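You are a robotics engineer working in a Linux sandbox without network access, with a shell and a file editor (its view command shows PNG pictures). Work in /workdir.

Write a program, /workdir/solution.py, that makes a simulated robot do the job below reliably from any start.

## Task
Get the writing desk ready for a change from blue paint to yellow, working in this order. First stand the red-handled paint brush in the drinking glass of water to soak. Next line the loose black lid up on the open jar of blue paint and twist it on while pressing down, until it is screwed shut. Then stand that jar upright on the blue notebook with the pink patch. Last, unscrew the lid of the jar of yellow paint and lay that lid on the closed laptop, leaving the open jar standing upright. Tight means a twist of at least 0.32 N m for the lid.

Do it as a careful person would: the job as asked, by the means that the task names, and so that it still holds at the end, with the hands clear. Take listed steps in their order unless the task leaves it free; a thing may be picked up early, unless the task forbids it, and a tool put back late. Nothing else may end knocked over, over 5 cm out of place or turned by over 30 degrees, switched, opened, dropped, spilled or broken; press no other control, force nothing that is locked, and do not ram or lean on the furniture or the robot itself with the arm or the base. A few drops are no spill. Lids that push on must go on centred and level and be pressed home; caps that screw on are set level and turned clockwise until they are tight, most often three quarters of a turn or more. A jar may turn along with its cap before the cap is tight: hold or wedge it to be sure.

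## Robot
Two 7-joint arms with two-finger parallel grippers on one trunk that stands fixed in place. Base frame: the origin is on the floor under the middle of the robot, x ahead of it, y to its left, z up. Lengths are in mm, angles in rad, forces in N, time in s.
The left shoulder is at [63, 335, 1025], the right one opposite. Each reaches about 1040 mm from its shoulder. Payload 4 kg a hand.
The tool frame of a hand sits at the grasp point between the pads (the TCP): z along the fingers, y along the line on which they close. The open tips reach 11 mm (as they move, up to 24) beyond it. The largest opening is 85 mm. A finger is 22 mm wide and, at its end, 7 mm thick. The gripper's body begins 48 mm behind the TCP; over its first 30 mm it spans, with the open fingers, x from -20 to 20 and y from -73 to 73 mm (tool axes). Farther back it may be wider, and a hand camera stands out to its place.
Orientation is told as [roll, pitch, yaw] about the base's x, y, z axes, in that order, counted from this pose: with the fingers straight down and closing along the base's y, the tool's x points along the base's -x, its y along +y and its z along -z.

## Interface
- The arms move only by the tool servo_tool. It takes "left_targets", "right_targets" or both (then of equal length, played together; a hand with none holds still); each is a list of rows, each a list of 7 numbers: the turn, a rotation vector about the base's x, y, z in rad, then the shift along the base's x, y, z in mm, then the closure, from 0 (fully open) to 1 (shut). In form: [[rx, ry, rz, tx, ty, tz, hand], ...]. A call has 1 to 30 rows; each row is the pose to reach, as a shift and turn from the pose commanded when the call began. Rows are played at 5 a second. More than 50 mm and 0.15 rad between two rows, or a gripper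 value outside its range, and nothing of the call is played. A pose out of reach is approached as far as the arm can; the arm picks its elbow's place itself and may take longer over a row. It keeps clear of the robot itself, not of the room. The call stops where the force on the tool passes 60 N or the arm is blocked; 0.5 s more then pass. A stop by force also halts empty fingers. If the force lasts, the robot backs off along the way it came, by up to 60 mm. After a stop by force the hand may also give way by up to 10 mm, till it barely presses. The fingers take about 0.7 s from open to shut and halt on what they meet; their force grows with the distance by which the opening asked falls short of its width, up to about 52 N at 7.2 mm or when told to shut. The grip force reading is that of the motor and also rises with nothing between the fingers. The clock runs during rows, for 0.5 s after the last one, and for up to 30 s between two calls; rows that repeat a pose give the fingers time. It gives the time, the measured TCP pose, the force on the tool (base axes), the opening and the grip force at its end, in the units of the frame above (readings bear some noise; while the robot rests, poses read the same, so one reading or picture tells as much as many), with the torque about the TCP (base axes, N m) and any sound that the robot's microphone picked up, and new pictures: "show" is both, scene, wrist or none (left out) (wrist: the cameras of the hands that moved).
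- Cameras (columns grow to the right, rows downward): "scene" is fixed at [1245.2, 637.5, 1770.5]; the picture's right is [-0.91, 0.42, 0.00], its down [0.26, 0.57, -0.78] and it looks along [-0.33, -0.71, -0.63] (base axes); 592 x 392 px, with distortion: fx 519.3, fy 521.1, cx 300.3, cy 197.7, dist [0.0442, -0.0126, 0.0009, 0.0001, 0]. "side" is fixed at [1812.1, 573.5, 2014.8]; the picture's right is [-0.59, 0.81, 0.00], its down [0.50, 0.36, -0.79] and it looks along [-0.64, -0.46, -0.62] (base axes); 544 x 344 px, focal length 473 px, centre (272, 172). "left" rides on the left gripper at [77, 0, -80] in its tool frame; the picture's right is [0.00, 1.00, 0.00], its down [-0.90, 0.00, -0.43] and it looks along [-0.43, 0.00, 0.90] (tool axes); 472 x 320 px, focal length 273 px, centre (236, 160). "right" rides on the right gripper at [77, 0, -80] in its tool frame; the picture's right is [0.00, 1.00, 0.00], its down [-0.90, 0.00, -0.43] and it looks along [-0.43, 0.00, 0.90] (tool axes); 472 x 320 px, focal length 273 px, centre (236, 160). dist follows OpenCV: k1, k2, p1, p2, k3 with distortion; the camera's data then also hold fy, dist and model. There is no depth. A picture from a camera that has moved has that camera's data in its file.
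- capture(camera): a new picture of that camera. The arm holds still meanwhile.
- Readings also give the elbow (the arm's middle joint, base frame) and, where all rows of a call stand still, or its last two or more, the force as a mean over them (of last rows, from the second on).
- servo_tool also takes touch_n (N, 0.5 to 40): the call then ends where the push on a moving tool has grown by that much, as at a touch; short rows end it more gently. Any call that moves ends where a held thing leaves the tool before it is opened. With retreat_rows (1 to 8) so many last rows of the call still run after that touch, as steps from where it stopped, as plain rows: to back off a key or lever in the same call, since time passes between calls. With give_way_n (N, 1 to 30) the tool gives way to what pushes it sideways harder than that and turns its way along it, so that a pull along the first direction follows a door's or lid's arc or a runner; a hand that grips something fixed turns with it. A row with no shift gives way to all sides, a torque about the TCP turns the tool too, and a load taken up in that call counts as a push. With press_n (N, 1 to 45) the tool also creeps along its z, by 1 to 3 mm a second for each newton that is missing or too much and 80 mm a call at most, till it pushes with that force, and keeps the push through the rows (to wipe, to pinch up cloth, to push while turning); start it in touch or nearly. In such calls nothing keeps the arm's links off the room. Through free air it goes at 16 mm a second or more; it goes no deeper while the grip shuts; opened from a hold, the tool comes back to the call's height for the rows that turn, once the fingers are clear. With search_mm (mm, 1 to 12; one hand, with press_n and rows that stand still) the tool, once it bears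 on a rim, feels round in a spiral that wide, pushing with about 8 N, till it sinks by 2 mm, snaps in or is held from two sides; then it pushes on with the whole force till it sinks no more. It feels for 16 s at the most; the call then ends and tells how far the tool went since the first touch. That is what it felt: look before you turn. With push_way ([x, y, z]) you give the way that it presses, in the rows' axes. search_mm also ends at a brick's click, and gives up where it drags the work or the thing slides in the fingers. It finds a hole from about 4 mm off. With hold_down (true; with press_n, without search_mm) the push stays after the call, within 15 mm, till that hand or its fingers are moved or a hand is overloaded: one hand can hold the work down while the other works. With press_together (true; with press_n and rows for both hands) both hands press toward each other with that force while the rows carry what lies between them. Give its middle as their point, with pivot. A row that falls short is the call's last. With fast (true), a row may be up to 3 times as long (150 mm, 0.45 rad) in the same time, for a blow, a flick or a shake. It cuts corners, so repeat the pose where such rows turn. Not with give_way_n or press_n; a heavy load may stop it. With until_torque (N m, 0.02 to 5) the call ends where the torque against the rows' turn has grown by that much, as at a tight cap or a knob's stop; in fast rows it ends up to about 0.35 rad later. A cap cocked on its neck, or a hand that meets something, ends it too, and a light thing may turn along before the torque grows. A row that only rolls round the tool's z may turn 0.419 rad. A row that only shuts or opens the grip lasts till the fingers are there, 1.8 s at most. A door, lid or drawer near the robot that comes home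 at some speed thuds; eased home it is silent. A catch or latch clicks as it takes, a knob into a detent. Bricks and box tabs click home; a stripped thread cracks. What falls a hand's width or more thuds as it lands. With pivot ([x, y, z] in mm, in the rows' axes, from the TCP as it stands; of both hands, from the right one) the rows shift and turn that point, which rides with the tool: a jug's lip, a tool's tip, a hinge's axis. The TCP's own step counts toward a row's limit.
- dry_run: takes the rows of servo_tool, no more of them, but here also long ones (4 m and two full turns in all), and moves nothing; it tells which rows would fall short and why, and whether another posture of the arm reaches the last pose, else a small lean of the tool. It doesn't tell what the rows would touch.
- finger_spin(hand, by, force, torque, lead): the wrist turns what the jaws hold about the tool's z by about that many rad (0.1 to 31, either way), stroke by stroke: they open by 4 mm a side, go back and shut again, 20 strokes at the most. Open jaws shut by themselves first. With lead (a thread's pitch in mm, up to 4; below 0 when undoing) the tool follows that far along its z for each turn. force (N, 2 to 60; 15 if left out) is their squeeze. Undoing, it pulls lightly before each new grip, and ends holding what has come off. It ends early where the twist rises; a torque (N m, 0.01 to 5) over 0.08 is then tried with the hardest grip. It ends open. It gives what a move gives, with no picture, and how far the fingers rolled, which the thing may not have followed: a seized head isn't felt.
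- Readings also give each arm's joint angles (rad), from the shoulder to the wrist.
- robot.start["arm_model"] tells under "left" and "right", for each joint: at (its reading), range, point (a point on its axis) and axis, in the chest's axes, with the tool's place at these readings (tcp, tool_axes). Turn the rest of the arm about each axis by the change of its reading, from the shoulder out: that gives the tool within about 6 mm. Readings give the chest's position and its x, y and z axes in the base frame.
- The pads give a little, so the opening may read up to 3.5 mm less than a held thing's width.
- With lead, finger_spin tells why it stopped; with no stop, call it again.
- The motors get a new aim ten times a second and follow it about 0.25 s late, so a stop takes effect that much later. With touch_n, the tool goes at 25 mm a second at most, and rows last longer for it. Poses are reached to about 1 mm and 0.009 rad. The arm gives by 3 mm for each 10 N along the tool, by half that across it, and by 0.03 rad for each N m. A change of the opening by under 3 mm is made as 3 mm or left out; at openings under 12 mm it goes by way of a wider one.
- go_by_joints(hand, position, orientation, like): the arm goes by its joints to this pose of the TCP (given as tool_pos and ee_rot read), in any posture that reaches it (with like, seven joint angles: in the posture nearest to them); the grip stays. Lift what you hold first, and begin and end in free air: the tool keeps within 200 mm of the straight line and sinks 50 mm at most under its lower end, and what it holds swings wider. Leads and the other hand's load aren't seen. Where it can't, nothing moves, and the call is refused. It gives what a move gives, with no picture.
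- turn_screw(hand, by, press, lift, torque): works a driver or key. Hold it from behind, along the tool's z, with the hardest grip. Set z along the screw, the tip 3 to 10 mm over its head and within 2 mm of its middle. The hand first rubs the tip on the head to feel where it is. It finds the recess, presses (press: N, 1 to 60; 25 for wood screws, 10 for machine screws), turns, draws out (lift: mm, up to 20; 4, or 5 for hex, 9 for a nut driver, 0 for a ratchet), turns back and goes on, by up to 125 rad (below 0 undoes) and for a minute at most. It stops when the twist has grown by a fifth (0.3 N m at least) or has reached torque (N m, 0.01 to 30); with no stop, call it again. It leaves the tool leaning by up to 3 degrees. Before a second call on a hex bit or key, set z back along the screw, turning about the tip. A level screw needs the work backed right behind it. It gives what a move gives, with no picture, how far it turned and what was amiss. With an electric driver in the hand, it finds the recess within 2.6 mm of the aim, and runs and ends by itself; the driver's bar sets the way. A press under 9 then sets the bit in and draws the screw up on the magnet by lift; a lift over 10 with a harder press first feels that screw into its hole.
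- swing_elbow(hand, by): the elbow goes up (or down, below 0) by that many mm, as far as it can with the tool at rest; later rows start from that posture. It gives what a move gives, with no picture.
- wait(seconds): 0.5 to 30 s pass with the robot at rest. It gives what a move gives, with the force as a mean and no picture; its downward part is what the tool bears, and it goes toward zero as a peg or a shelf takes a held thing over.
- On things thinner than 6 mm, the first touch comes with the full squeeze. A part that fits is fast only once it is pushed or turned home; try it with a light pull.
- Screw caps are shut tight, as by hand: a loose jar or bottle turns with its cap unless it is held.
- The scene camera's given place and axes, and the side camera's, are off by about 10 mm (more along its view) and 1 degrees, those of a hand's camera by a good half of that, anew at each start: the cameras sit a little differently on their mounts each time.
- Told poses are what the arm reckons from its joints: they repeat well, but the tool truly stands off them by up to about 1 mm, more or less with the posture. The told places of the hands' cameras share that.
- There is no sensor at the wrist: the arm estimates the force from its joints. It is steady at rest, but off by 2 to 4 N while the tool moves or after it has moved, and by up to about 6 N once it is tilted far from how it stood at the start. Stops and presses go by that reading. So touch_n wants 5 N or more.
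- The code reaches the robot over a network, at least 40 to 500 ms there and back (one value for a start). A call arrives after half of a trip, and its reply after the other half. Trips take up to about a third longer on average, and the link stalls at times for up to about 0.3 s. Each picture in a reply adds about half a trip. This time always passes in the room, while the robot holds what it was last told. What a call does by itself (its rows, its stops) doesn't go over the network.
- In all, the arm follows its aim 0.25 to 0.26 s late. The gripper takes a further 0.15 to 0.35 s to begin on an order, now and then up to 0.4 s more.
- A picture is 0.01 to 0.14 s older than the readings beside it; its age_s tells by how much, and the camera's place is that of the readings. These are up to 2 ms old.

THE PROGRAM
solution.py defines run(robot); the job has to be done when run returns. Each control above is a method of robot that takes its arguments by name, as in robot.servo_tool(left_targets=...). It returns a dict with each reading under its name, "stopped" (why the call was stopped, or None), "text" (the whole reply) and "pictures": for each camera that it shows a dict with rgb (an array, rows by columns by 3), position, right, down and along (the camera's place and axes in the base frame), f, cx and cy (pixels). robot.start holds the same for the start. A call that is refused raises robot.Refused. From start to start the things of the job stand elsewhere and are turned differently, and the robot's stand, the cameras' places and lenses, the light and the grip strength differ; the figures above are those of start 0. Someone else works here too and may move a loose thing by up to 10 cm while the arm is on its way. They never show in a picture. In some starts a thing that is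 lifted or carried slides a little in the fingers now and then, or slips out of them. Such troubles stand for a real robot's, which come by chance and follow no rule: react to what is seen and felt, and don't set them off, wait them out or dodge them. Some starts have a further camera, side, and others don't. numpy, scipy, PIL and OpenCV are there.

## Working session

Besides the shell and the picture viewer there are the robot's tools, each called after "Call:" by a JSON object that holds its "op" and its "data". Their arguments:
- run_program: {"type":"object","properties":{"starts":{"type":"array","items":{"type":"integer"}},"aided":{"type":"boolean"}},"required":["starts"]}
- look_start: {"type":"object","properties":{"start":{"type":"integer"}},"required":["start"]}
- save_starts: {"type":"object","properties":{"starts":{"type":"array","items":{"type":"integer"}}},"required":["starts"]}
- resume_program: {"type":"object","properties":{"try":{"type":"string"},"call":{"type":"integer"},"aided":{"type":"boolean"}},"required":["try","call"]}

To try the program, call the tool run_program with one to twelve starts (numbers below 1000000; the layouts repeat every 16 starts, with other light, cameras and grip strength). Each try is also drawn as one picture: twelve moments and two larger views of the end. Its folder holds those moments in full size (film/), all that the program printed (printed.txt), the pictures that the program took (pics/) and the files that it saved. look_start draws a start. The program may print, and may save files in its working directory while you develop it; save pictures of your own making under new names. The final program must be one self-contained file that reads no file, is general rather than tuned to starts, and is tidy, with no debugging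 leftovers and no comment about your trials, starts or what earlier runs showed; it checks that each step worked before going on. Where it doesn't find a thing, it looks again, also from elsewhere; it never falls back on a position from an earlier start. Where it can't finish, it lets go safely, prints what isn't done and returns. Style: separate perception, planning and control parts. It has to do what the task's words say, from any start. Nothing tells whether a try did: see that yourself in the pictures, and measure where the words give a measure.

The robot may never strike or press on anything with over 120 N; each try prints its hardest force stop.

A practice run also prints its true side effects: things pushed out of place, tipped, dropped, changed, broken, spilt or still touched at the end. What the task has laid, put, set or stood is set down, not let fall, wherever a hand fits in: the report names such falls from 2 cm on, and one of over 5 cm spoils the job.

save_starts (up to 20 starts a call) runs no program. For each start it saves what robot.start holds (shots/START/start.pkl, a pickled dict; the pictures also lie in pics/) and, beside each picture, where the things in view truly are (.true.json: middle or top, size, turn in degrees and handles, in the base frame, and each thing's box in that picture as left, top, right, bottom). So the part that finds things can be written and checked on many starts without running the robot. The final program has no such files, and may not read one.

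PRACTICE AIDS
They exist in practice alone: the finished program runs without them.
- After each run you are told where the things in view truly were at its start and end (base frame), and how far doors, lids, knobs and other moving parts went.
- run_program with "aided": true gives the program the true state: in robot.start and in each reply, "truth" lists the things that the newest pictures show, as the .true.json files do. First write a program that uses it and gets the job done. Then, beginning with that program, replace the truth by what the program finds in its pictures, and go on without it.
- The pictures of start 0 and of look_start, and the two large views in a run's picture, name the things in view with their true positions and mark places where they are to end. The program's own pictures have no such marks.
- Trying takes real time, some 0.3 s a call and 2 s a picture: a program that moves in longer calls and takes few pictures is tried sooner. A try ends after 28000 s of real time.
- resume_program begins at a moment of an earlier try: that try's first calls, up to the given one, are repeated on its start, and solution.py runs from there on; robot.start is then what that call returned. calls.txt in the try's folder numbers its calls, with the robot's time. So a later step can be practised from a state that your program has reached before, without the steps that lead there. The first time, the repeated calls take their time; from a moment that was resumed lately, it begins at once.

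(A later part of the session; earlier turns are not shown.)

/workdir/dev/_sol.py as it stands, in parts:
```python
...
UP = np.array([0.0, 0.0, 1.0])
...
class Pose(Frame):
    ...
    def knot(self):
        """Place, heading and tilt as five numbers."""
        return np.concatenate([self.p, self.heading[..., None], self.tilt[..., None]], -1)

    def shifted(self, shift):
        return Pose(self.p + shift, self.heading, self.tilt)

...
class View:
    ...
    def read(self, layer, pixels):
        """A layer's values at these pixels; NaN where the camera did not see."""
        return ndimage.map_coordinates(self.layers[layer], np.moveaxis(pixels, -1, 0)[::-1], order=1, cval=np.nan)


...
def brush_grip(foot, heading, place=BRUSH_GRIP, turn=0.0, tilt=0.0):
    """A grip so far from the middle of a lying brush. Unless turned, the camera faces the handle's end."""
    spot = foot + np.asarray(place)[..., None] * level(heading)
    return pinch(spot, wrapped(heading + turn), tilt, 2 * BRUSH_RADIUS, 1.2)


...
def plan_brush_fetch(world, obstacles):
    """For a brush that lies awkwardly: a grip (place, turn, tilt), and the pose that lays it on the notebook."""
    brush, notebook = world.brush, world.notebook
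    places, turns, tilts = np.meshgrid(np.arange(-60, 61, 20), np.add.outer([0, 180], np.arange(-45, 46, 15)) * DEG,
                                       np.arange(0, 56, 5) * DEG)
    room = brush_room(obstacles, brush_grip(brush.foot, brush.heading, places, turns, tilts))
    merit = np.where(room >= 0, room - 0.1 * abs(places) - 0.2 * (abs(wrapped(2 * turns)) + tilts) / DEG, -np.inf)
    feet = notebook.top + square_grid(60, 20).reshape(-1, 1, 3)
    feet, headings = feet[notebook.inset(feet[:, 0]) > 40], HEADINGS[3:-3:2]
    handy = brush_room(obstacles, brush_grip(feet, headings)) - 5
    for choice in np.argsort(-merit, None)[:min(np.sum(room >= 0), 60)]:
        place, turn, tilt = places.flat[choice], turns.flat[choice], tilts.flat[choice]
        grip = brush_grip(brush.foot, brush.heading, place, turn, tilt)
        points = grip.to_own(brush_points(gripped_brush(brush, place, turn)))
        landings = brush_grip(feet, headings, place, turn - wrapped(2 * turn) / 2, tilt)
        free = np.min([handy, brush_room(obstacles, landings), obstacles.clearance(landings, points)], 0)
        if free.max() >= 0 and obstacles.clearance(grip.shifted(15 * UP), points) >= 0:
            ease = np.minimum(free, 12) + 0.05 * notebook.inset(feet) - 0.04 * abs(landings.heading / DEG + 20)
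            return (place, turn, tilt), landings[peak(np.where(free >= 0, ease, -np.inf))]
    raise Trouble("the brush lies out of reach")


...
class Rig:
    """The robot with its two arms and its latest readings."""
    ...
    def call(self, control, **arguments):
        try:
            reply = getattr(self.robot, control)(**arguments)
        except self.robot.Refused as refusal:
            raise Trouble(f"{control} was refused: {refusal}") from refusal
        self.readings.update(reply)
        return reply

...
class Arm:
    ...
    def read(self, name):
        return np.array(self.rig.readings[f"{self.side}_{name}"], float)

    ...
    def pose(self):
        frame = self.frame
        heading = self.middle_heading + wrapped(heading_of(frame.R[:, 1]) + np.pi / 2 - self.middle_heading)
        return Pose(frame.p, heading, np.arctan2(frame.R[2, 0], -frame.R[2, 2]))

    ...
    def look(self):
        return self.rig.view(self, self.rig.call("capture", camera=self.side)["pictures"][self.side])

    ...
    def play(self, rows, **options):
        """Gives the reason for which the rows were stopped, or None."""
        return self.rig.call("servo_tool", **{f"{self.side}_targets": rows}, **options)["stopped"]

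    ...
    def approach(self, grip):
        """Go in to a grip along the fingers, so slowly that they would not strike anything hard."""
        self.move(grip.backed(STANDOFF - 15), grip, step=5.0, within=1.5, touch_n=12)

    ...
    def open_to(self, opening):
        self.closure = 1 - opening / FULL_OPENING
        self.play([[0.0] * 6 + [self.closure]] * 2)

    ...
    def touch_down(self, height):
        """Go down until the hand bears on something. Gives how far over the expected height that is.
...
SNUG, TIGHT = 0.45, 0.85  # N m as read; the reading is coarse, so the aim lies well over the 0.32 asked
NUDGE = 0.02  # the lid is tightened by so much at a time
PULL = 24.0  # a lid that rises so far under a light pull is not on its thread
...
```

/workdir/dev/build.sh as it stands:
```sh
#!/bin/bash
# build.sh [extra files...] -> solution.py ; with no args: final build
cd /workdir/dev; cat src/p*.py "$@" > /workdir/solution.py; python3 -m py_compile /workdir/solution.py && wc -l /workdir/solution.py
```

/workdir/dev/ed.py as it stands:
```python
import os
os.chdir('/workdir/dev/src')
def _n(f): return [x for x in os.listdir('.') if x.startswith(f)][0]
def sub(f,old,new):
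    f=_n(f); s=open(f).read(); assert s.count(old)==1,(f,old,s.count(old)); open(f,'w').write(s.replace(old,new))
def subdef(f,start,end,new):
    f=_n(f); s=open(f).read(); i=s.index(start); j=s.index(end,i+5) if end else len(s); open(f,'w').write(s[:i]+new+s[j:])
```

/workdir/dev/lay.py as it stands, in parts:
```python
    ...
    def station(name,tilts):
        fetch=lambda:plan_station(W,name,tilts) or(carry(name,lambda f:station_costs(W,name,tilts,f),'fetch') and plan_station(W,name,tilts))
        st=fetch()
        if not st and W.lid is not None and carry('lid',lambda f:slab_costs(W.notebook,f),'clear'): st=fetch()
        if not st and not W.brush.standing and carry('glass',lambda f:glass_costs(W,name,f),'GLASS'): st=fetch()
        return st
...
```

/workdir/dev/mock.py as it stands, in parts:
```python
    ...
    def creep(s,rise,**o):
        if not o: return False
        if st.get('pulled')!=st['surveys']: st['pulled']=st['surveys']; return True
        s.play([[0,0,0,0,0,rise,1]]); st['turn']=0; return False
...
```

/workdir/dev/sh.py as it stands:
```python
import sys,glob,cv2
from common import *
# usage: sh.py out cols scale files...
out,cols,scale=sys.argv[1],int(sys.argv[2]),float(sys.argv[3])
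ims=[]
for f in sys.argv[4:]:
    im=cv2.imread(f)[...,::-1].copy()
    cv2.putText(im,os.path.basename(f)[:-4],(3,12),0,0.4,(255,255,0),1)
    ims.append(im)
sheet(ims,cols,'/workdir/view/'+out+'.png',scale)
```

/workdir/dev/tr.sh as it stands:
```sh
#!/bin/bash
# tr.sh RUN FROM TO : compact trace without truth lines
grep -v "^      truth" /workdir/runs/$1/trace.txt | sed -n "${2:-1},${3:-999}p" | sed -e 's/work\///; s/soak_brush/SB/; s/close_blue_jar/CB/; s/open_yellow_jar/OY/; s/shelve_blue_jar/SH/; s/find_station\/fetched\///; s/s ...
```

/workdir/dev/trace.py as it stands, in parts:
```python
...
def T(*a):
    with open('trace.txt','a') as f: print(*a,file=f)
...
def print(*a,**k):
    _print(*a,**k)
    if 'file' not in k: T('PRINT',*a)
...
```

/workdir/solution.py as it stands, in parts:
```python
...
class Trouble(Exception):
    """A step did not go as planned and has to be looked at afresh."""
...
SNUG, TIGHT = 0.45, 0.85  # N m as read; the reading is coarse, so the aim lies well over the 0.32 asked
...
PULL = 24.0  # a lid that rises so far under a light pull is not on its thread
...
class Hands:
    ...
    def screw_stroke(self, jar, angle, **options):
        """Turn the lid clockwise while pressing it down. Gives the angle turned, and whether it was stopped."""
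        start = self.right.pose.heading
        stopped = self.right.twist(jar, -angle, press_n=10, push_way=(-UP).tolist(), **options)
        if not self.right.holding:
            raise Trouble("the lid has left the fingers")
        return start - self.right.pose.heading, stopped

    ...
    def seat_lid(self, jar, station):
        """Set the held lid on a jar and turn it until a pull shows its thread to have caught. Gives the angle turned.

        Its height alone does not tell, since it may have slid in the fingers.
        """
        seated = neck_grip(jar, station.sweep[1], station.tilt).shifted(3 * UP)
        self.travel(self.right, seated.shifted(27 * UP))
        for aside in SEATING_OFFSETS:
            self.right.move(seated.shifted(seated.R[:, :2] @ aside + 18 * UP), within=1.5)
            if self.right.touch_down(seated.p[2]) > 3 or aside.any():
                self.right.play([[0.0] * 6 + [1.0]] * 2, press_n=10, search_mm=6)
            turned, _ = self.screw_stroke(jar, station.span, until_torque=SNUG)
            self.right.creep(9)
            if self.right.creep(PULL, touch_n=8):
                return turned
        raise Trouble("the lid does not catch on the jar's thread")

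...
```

```bash
cd /workdir; Q=1 dev/tr.sh 048_start4231 28 40 | cut -c1-260; grep -n "seat_lid" runs/048_start4231/trace.txt | cut -c1-200 | sed 's/work.close_blue_jar.//'; grep -n "find_again\|truth lid\|truth paint jar" runs/048_start4231/trace.txt | head -20 | cut -c1-120
cd dev; cat > x5.py <<'E'


def run(robot):
    rig = Rig(robot)
    arm = rig.right
    print(arm.pose.knot.round(2).tolist(), arm.opening, arm.read("ft_force"), robot.start.get("stopped"))
    arm.open_to(0.0)
    print(arm.pose.knot.round(2).tolist(), arm.opening, arm.read("ft_force"), arm.read("gripper_force"))
    arm.look()
E
./build.sh x5.py
```

```text
27 look_round/survey/look right
28 49.7 look_round/survey/travel/move R 3  [836.8 -235.7 1081.2] h15.1 t52.1 w85.2 F [-1 4 -1] Tz [-0.48] oTz [-0.11] q [-0.3 0.7 -0.7 1.3 0.7 0.4 -0.3] 
29 look_round/survey/look right
   > calibrate [-8.0 2.7 2.9 -1.1 19.7 -1.0] 2.1s
   > find_things {'yellow_jar'} glass [716.3 -436.3 761.0] blue_jar [654.1 -311.7 761.0] yellow_jar [786.0 -236.1 761.0] lid [615.9 -390.3 761.0] brush [469.8 -532.6 776.2][0.73 -0.68 0.00] nb [541.6 -541.3 772.0] lap [997.2 -319.
30 62.2 SB/take_brush/open_to R 2  [836.7 -236.5 1081.3] h15.0 t52.2 w35.6 F [-1 3 -0] Tz [-0.43] oTz [-0.10] q [-0.3 0.7 -0.7 1.3 0.7 0.4 -0.3] 
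31 67.2 SB/take_brush/travel/move R 17  [510.9 -569.5 887.2] h-42.5 t0.1 w35.6 F [-2 3 -1] Tz [-0.04] oTz [-0.06] q [-0.8 0.7 -0.4 1.5 0.3 1.0 -0.5] 
32 SB/take_brush/look right
   > find_brush_again [469.0 -532.1 776.2][0.70 -0.71 0.00] 0.2s
33 71.9 SB/take_brush/approach/move R 18 {'touch_n': 12} [507.1 -571.4 797.7] h-45.6 t0.1 w35.6 F [-1 2 0] Tz [0.11] oTz [-0.06] q [-0.7 0.8 -0.4 1.6 0.4 0.8 -0.6] 
34 73.8 SB/take_brush/grasp/open_to R 2  [507.1 -571.5 798.0] h-45.7 t0.1 w8.4 g61 F [-1 2 0] Tz [0.12] oTz [-0.05] q [-0.7 0.8 -0.4 1.6 0.4 0.8 -0.6] 
35 75.1 SB/take_brush/move R 3  [508.0 -571.3 822.8] h-45.7 t0.2 w8.8 F [0 2 -2] Tz [-0.13] oTz [-0.05] q [-0.7 0.8 -0.4 1.6 0.3 0.9 -0.6] 
36 82.6 SB/stand_brush/travel/move R 30  [661.8 -417.3 1056.7] h-34.7 t74.9 w8.8 F [-3 4 -2] Tz [-0.32] oTz [-0.02] q [1.1 0.9 1.4 2.1 -0.0 -0.3 -1.0] 
96:73 164.6 seat_lid/travel/move R 30  [733.9 -319.1 918.3] h7.4 t0.0 w50.0 F [-0 0 -2] Tz [0.19] oTz [0.19] q [-0.2 1.1 -0.8 0.6 0.7 1.6 -0.1] 
97:74 169.1 seat_lid/travel/move R 19  [654.0 -310.9 872.8] h49.8 t0.1 w50.0 F [0 1 -2] Tz [0.03] oTz [0.28] q [-0.4 1.0 -0.9 1.2 0.8 1.3 0.4] 
98:75 170.0 seat_lid/move R 1  [654.4 -310.2 862.4] h50.3 t-0.1 w50.0 F [-0 1 0] Tz [0.12] oTz [0.21] q [-0.3 1.0 -0.9 1.2 0.8 1.3 0.4] 
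99:76 172.6 seat_lid/touch_down/creep R 10 {'touch_n': 6} [654.2 -310.3 851.6] h50.3 t-0.2 w50.0 F [0 2 1] Tz [0.02] oTz [0.19] q [-0.3 1.0 -0.9 1.2 0.8 1.3 0.4] stopped in row 9 (
100:77 173.4 seat_lid/touch_down/creep R 1  [654.3 -310.2 851.1] h50.3 t-0.2 w50.0 F [-0 3 2] Tz [0.02] oTz [0.19] q [-0.3 1.0 -0.9 1.2 0.8 1.3 0.4] 
101:78 174.4 seat_lid/touch_down/creep R 1  [654.5 -310.0 851.2] h50.3 t-0.2 w50.0 F [-0 2 4] Tz [0.03] oTz [0.14] q [-0.3 1.0 -0.9 1.2 0.8 1.3 0.4] 
102:79 175.5 seat_lid/touch_down/creep R 2  [654.5 -310.1 851.1] h50.3 t-0.2 w50.0 F [-0 3 2] Tz [0.00] oTz [0.26] q [-0.3 1.0 -0.9 1.2 0.8 1.3 0.4] 
103:80 181.0 seat_lid R 2 {'press_n': 10, 'search_mm': 6} [652.5 -310.5 844.0] h49.9 t0.2 w50.0 F [1 2 1] Tz [0.06] oTz [0.32] q [-0.3 1.0 -0.9 1.2 0.8 1.2 0.4] stopped in row 2 (r
104:81 187.1 seat_lid/screw_stroke/twist R 27 {'press_n': 10, 'push_way': [-0.0, -0.0, -1.0], 'until_torque': 0.45} [655.0 -309.1 842.4] h-69.8 t0.2 w50.0 F [-8 2 9] Tz [0.21] oTz 
105:82 189.2 seat_lid/creep R 7  [654.0 -310.2 843.3] h-69.9 t0.1 w50.0 F [-4 2 -3] Tz [0.02] oTz [0.19] q [-0.1 0.9 -0.3 1.2 0.3 1.1 -1.4] 
106:83 191.2 seat_lid/creep R 17 {'touch_n': 8} [654.8 -310.5 848.4] h-69.9 t0.2 w50.0 F [-2 1 -4] Tz [-0.14] oTz [0.31] q [-0.1 0.9 -0.3 1.2 0.3 1.1 -1.4] stopped in row 7 (right 
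4:      truth paint jar [653.0, -311.0, 795.0] -152.0 1
6:      truth paint jar [785.0, -234.0, 795.0] 135.0 1
8:      truth lid [615.0, -389.0, 769.0] 135.0 0
10:      truth lid [786.0, -234.0, 826.0] 135.0 1
83:   > find_again blue_jar [653.6 -311.5 761.0] 0.0s
87:      truth paint jar [654.0, -310.0, 795.0] -151.0 1
88:   > find_again blue_jar [654.1 -310.8 761.0] 0.0s
92:   > find_again lid [616.5 -388.9 761.0] 0.0s
146:      truth paint jar [655.0, -310.0, 795.0] -153.0 1
147:      truth lid [654.0, -310.0, 826.0] -17.0 1
165:   > find_again blue_jar [655.2 -309.9 761.0] 0.0s
192:      truth paint jar [555.0, -529.0, 806.0] -102.0 0
193:      truth lid [555.0, -529.0, 836.0] 34.0 0
212:   > find_again yellow_jar [786.5 -234.8 761.0] 0.0s
216:   > find_again yellow_jar [787.1 -234.2 761.0] 0.0s
266:      truth paint jar [787.0, -234.0, 795.0] 135.0 1
267:      truth lid [893.0, -364.0, 784.0] 79.0 0
1829 /workdir/solution.py
```

Call:
{"op": "resume_program", "data": {"try": "047_start4231", "call": 33}}

```text
start 4231: the program ran to its end; ended at 75 s after 2 calls; force stops 0; side effects: brush is still touched; picture: runs/049_start4231/film.png
truly, at the start (base frame, mm): paint brush middle [469.0, -532.0, 776.0], turned -135.0 degrees; water glass top [717.0, -436.0, 770.0], turned -21.0 degrees; paint jar middle [653.0, -311.0, 795.0], turned -152.0 degrees; notebook middle [541.0, -541.0, 766.0], turned 138.0 degrees; paint jar middle [785.0, -234.0, 795.0], turned 135.0 degrees; laptop middle [996.0, -317.0, 766.0], turned 53.0 degrees; desk lamp arm middle [621.0, -737.0, 1034.0], turned to -0.3 degrees (shut -10.0, open 80.0); desk lamp switch middle [598.0, -670.0, 795.0], turned to -0.0 degrees (shut 0.0, open 50.0); potted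 snake plant middle [375.0, -847.0, 895.0], turned 135.0 degrees; charm drawing middle [568.0, -878.0, 1009.0], turned 171.0 degrees; desk lamp middle [617.0, -695.0, 789.0], turned 135.0 degrees; stone middle [305.0, -813.0, 807.0], turned 171.0 degrees; desk lamp head middle [683.0, -682.0, 1223.0], turned to 0.0 degrees (shut -50.0, open 10.0); charm drawing middle [567.0, -878.0, 1145.0], turned 171.0 degrees; desk tray middle [686.0, -679.0, 783.0], turned 135.0 degrees; lid middle [615.0, -389.0, 769.0], turned 135.0 degrees
truly, at the end (base frame, mm): paint brush middle [470.0, -532.0, 776.0], turned -135.0 degrees; water glass top [717.0, -436.0, 770.0], turned -21.0 degrees; paint jar middle [653.0, -311.0, 795.0], turned -152.0 degrees; notebook middle [541.0, -541.0, 766.0], turned 138.0 degrees; paint jar middle [785.0, -234.0, 795.0], turned 135.0 degrees; laptop middle [996.0, -317.0, 766.0], turned 53.0 degrees; desk lamp switch middle [598.0, -670.0, 795.0], turned to -0.0 degrees (shut 0.0, open 50.0); desk lamp middle [617.0, -695.0, 789.0], turned 135.0 degrees; desk tray middle [686.0, -679.0, 783.0], turned 135.0 degrees; lid middle [615.0, -389.0, 769.0], turned 135.0 degrees; drinking glass middle [717.0, -435.0, 823.0], turned -21.0 degrees; glasses case middle [755.0, -691.0, 784.0], turned 139.0 degrees; desk lamp arm middle [621.0, -737.0, 1034.0], turned to -0.3 degrees (shut -10.0, open 80.0); potted snake plant middle [375.0, -847.0, 895.0], turned 135.0 degrees; stone middle [305.0, -813.0, 807.0], turned 171.0 degrees; lid middle [786.0, -234.0, 826.0], turned 135.0 degrees
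truly, parts that move: desk lamp arm turns from -10 (shut) to 80 (open) degrees: -0.3 at the start, -0.3 to -0.3 on the way, -0.3 at the end; desk lamp switch turns from 0 (shut) to 50 (open) degrees: -0 at the start, -0 to -0 on the way, -0 at the end; desk lamp head turns from -50 (shut) to 10 (open) degrees: 0 at the start, 0 to 0 on the way, 0 at the end; binder clip jaw turns from 0 (shut) to 30 (open) degrees: -0 at the start, -0 to -0 on the way, -0 at the end; binder clip jaw turns from 0 (shut) to 30 (open) degrees: -0 at the start, -0 to -0 on the way, -0 at the end; binder clip jaw turns from 0 (shut) to 30 (open) degrees: -0 at the start, -0 to -0 on the way, -0 at the end; laptop lid turns from 0 (shut) to 105 (open) degrees: -0 at the start, -0 to -0 on the way, -0 at the end; binder clip jaw turns from 0 (shut) to 30 (open) degrees: -0 at the start, -0 to -0 on the way, -0 at the end
[507.5, -571.6, 798.0, -0.79, -0.0] 35.6 [-0.4  0.9 -1.7] None
[508.9, -571.4, 803.1, -0.79, 0.0] 0.0 [-1.9  2.   8.9] 50.4
```

```bash
cd /workdir/dev; python3 - <<'E'
from ed import *
sub('p5','''        grip = brush_grip(brush.foot, brush.heading, place, turn, tilt)
        self.right.approach(grip)
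''','''        grip = brush_grip(brush.foot, brush.heading, place, turn, tilt).shifted(-GRAZE * UP)
        self.right.approach(grip)
''')
sub('p5','''NUDGE = 0.02 ''','''GRAZE = 1.4  # the closing tips go so much lower, to graze the top, or they might ride over the thin brush
NUDGE = 0.02 ''')
E
cat > x5.py <<'E'


def run(robot):
    rig = Rig(robot)
    arm = rig.right
    arm.closure = rig.left.closure = 1.0
    def show():
        arm.look()
        rig.call("capture", camera="scene")
    T(arm.pose.knot.round(2).tolist(), arm.opening, rig.left.pose.knot.round(2).tolist(), rig.left.opening)
    show()
    z = arm.pose.p[2] - 18
    arm.touch_down(z)
    show()
    arm.play([[0.0] * 6 + [1.0]] * 2, press_n=10, search_mm=6)
    show()
E
./build.sh trace.py x5.py
```

```text
1891 /workdir/solution.py
```

Call:
{"op": "resume_program", "data": {"try": "047_start4231", "call": 120, "aided": true}}

```text
start 4231: the program ran to its end; ended at 295 s after 17 calls; force stops 0; side effects: open jar is still touched; open jar/cap is still touched; picture: runs/050_start4231/film.png
truly, at the start (base frame, mm): paint brush middle [469.0, -532.0, 776.0], turned -135.0 degrees; water glass top [717.0, -436.0, 770.0], turned -21.0 degrees; paint jar middle [653.0, -311.0, 795.0], turned -152.0 degrees; notebook middle [541.0, -541.0, 766.0], turned 138.0 degrees; paint jar middle [785.0, -234.0, 795.0], turned 135.0 degrees; laptop middle [996.0, -317.0, 766.0], turned 53.0 degrees; desk lamp arm middle [621.0, -737.0, 1034.0], turned to -0.3 degrees (shut -10.0, open 80.0); desk lamp switch middle [598.0, -670.0, 795.0], turned to -0.0 degrees (shut 0.0, open 50.0); potted snake plant middle [375.0, -847.0, 895.0], turned 135.0 degrees; charm drawing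 middle [568.0, -878.0, 1009.0], turned 171.0 degrees; desk lamp middle [617.0, -695.0, 789.0], turned 135.0 degrees; stone middle [305.0, -813.0, 807.0], turned 171.0 degrees; desk lamp head middle [683.0, -682.0, 1223.0], turned to 0.0 degrees (shut -50.0, open 10.0); charm drawing middle [567.0, -878.0, 1145.0], turned 171.0 degrees; desk tray middle [686.0, -679.0, 783.0], turned 135.0 degrees; lid middle [615.0, -389.0, 769.0], turned 135.0 degrees
truly, at the end (base frame, mm): paint brush middle [737.0, -458.0, 878.0], turned 155.0 degrees; water glass top [717.0, -436.0, 770.0], turned -21.0 degrees; paint jar middle [656.0, -312.0, 795.0], turned -152.0 degrees; notebook middle [541.0, -541.0, 766.0], turned 138.0 degrees; paint jar middle [785.0, -234.0, 795.0], turned 135.0 degrees; laptop middle [996.0, -317.0, 766.0], turned 53.0 degrees; lid middle [656.0, -312.0, 829.0], turned -105.0 degrees; drinking glass middle [717.0, -435.0, 823.0], turned -21.0 degrees; lid middle [786.0, -234.0, 826.0], turned 135.0 degrees; woven desk mat middle [934.0, -276.0, 761.0], its own corners [[1313.0, -157.0, 761.0], [1058.0, 103.0, 761.0], [558.0, -386.0, 761.0], [812.0, -645.0, 761.0]], 100% lying open; laptop lid middle [998.0, -319.0, 775.0], turned to -0.0 degrees (shut 0.0, open 105.0); desk lamp switch middle [598.0, -670.0, 795.0], turned to -0.0 degrees (shut 0.0, open 50.0); desk tray middle [686.0, -679.0, 783.0], turned 135.0 degrees; desk lamp middle [617.0, -695.0, 789.0], turned 135.0 degrees; writing desk drawer middle [988.0, -136.0, 669.0], slid to 0.0 (shut 0.0, open 270.0); glasses case middle [755.0, -691.0, 784.0], turned 139.0 degrees
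truly, parts that move: desk lamp arm turns from -10 (shut) to 80 (open) degrees: -0.3 at the start, -0.3 to -0.3 on the way, -0.3 at the end; desk lamp switch turns from 0 (shut) to 50 (open) degrees: -0 at the start, -0 to -0 on the way, -0 at the end; desk lamp head turns from -50 (shut) to 10 (open) degrees: 0 at the start, 0 to 0 on the way, 0 at the end; binder clip jaw turns from 0 (shut) to 30 (open) degrees: -0 at the start, -0 to -0 on the way, -0 at the end; binder clip jaw turns from 0 (shut) to 30 (open) degrees: -0 at the start, -0 to -0 on the way, -0 at the end; binder clip jaw turns from 0 (shut) to 30 (open) degrees: -0 at the start, -0 to -0 on the way, -0 at the end; laptop lid turns from 0 (shut) to 105 (open) degrees: -0 at the start, -0 to -0 on the way, -0 at the end; binder clip jaw turns from 0 (shut) to 30 (open) degrees: -0 at the start, -0 to -0 on the way, -0 at the end
```

```bash
cd /workdir; grep -v "jar\b.*785\|notebook\|laptop\|glass\|brush" runs/050_start4231/trace.txt | cut -c1-330 | sed 's/ q \[[^]]*\]//'; ls runs/050_start4231/pics | grep png | tail -8; cd dev; python3 sh.py s4231 3 1 $(ls ../runs/050_start4231/pics/*_right.png | tail -3)
```

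```text
[653.8, -311.1, 863.0, 0.87, 0.0] 50.0 [647.1, -307.9, 787.9, 2.56, -1.48] 59.6
1 show/look right
      truth paint jar [653.0, -311.0, 795.0] -152.0 1
      truth lid [653.0, -312.0, 848.0] -105.0 0
      truth lid [786.0, -234.0, 826.0] 135.0 1
2 show scene
3 268.8 touch_down/creep R 11 {'touch_n': 6} [653.9 -310.5 850.5] h50.1 t0.2 w50.0 F [-0 1 -4] Tz [0.14] oTz [0.07] stopped in row 11 (right hand): the force on the tool changed by as much as was asked; the
4 269.6 touch_down/creep R 1  [654.0 -310.7 850.1] h50.1 t0.2 w50.0 F [0 2 -3] Tz [0.09] oTz [0.07] 
5 270.5 touch_down/creep R 1  [654.0 -310.6 848.8] h50.1 t0.2 w50.0 F [-1 1 -1] Tz [0.17] oTz [0.08] 
6 271.4 touch_down/creep R 1  [654.1 -310.6 847.6] h50.1 t0.2 w50.0 F [-0 2 -1] Tz [0.22] oTz [0.07] 
7 272.3 touch_down/creep R 1  [653.9 -310.3 846.6] h50.1 t0.2 w50.0 F [-2 2 0] Tz [0.17] oTz [0.07] 
8 273.1 touch_down/creep R 1  [653.8 -310.3 846.6] h50.1 t0.2 w50.0 F [-2 2 0] Tz [0.19] oTz [0.09] 
9 274.0 touch_down/creep R 1  [653.7 -310.7 844.3] h50.1 t0.1 w50.0 F [1 2 -2] Tz [0.10] oTz [0.19] 
10 274.9 touch_down/creep R 1  [653.9 -310.6 844.2] h50.1 t0.1 w50.0 F [-0 1 -1] Tz [0.10] oTz [0.25] 
11 275.8 touch_down/creep R 1  [654.0 -310.4 844.1] h50.1 t0.1 w50.0 F [-0 2 0] Tz [0.10] oTz [0.33] 
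12 276.9 touch_down/creep R 2  [654.2 -310.7 844.1] h50.1 t0.1 w50.0 F [0 2 -1] Tz [0.10] oTz [0.37] 
13 show/look right
      truth paint jar [654.0, -311.0, 795.0] -152.0 0
      truth lid [654.0, -311.0, 829.0] -105.0 0
14 show scene
15 294.8  R 2 {'press_n': 10, 'search_mm': 6} [657.0 -311.6 843.7] h50.8 t0.2 w50.0 F [-6 10 6] Tz [-0.07] oTz [0.28] 
16 show/look right
      truth paint jar [656.0, -312.0, 795.0] -152.0 0
      truth lid [656.0, -312.0, 829.0] -105.0 0
17 show scene
150_right.png
151_scene.png
162_right.png
163_scene.png
166_right.png
167_scene.png
```

View /workdir/view/s4231.png

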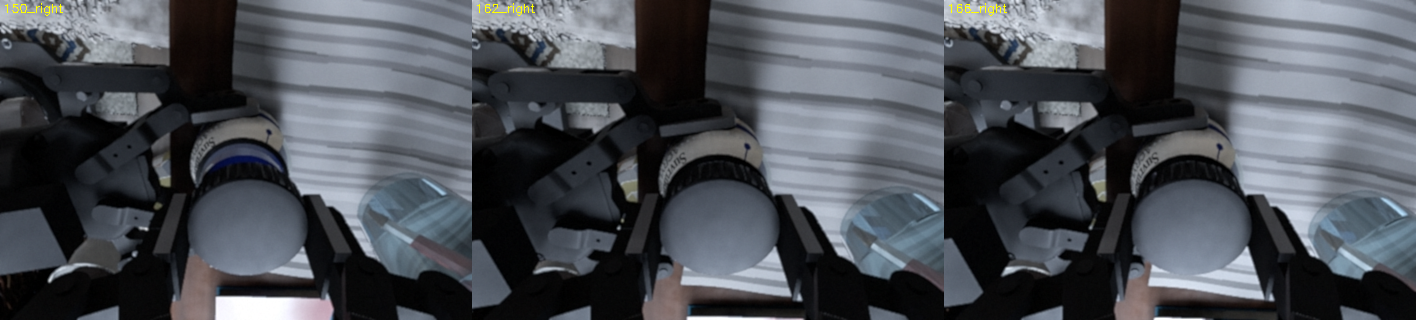

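```bash
cd /workdir/dev; export OMP_NUM_THREADS=1; python3 - <<'E'
from ed import *
sub('p5','''            turned, _ = self.screw_stroke(jar, station.span, until_torque=SNUG)
            self.right.creep(9)
            if self.right.creep(PULL, touch_n=8):
                return turned
''','''            sunk = seated.p[2] - self.right.pose.p[2]
            turned, _ = self.screw_stroke(jar, station.span, until_torque=SNUG)
            self.right.creep(9)
            if self.right.creep(PULL, touch_n=8):
                return turned
            if sunk > 4:
                raise Trouble("the lid has slid up in the fingers")
''')
E
./build.sh; awk 'length>120' ../solution.py; cp ../solution.py final_v3.py; (timeout 500 python3 mock.py 0 > /tmp/m4.txt 2>&1 &  timeout 500 python3 mock.py 9 > /tmp/m7.txt 2>&1; wait); for f in /tmp/m4.txt /tmp/m7.txt; do tail -n 3 $f | cut -c1-250; done; python3 -c "print([s%16 for s in (5000,5011,5023,5038,5042,5062)])"
```

```text
1824 /workdir/solution.py
0 g(385,153) b(345,296) [blue jar t12 z41>(345,59)] lean-68 [blue jar t8 z35>(135,130)] [lid lid t6 z16>(327,75)] [lid lid t48 z101>(603,306)] DONE 27s
9 g(386,121) b(392,284) [lid lid t8 z35>(153,121)] [blue jar t24 z12>(266,74)] lean-36 [blue jar t0 z35>(138,128)] [lid lid t12 z16>(284,74)] [lid lid t48 z101>(711,100)] DONE 30s
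[8, 3, 15, 14, 2, 6]
```

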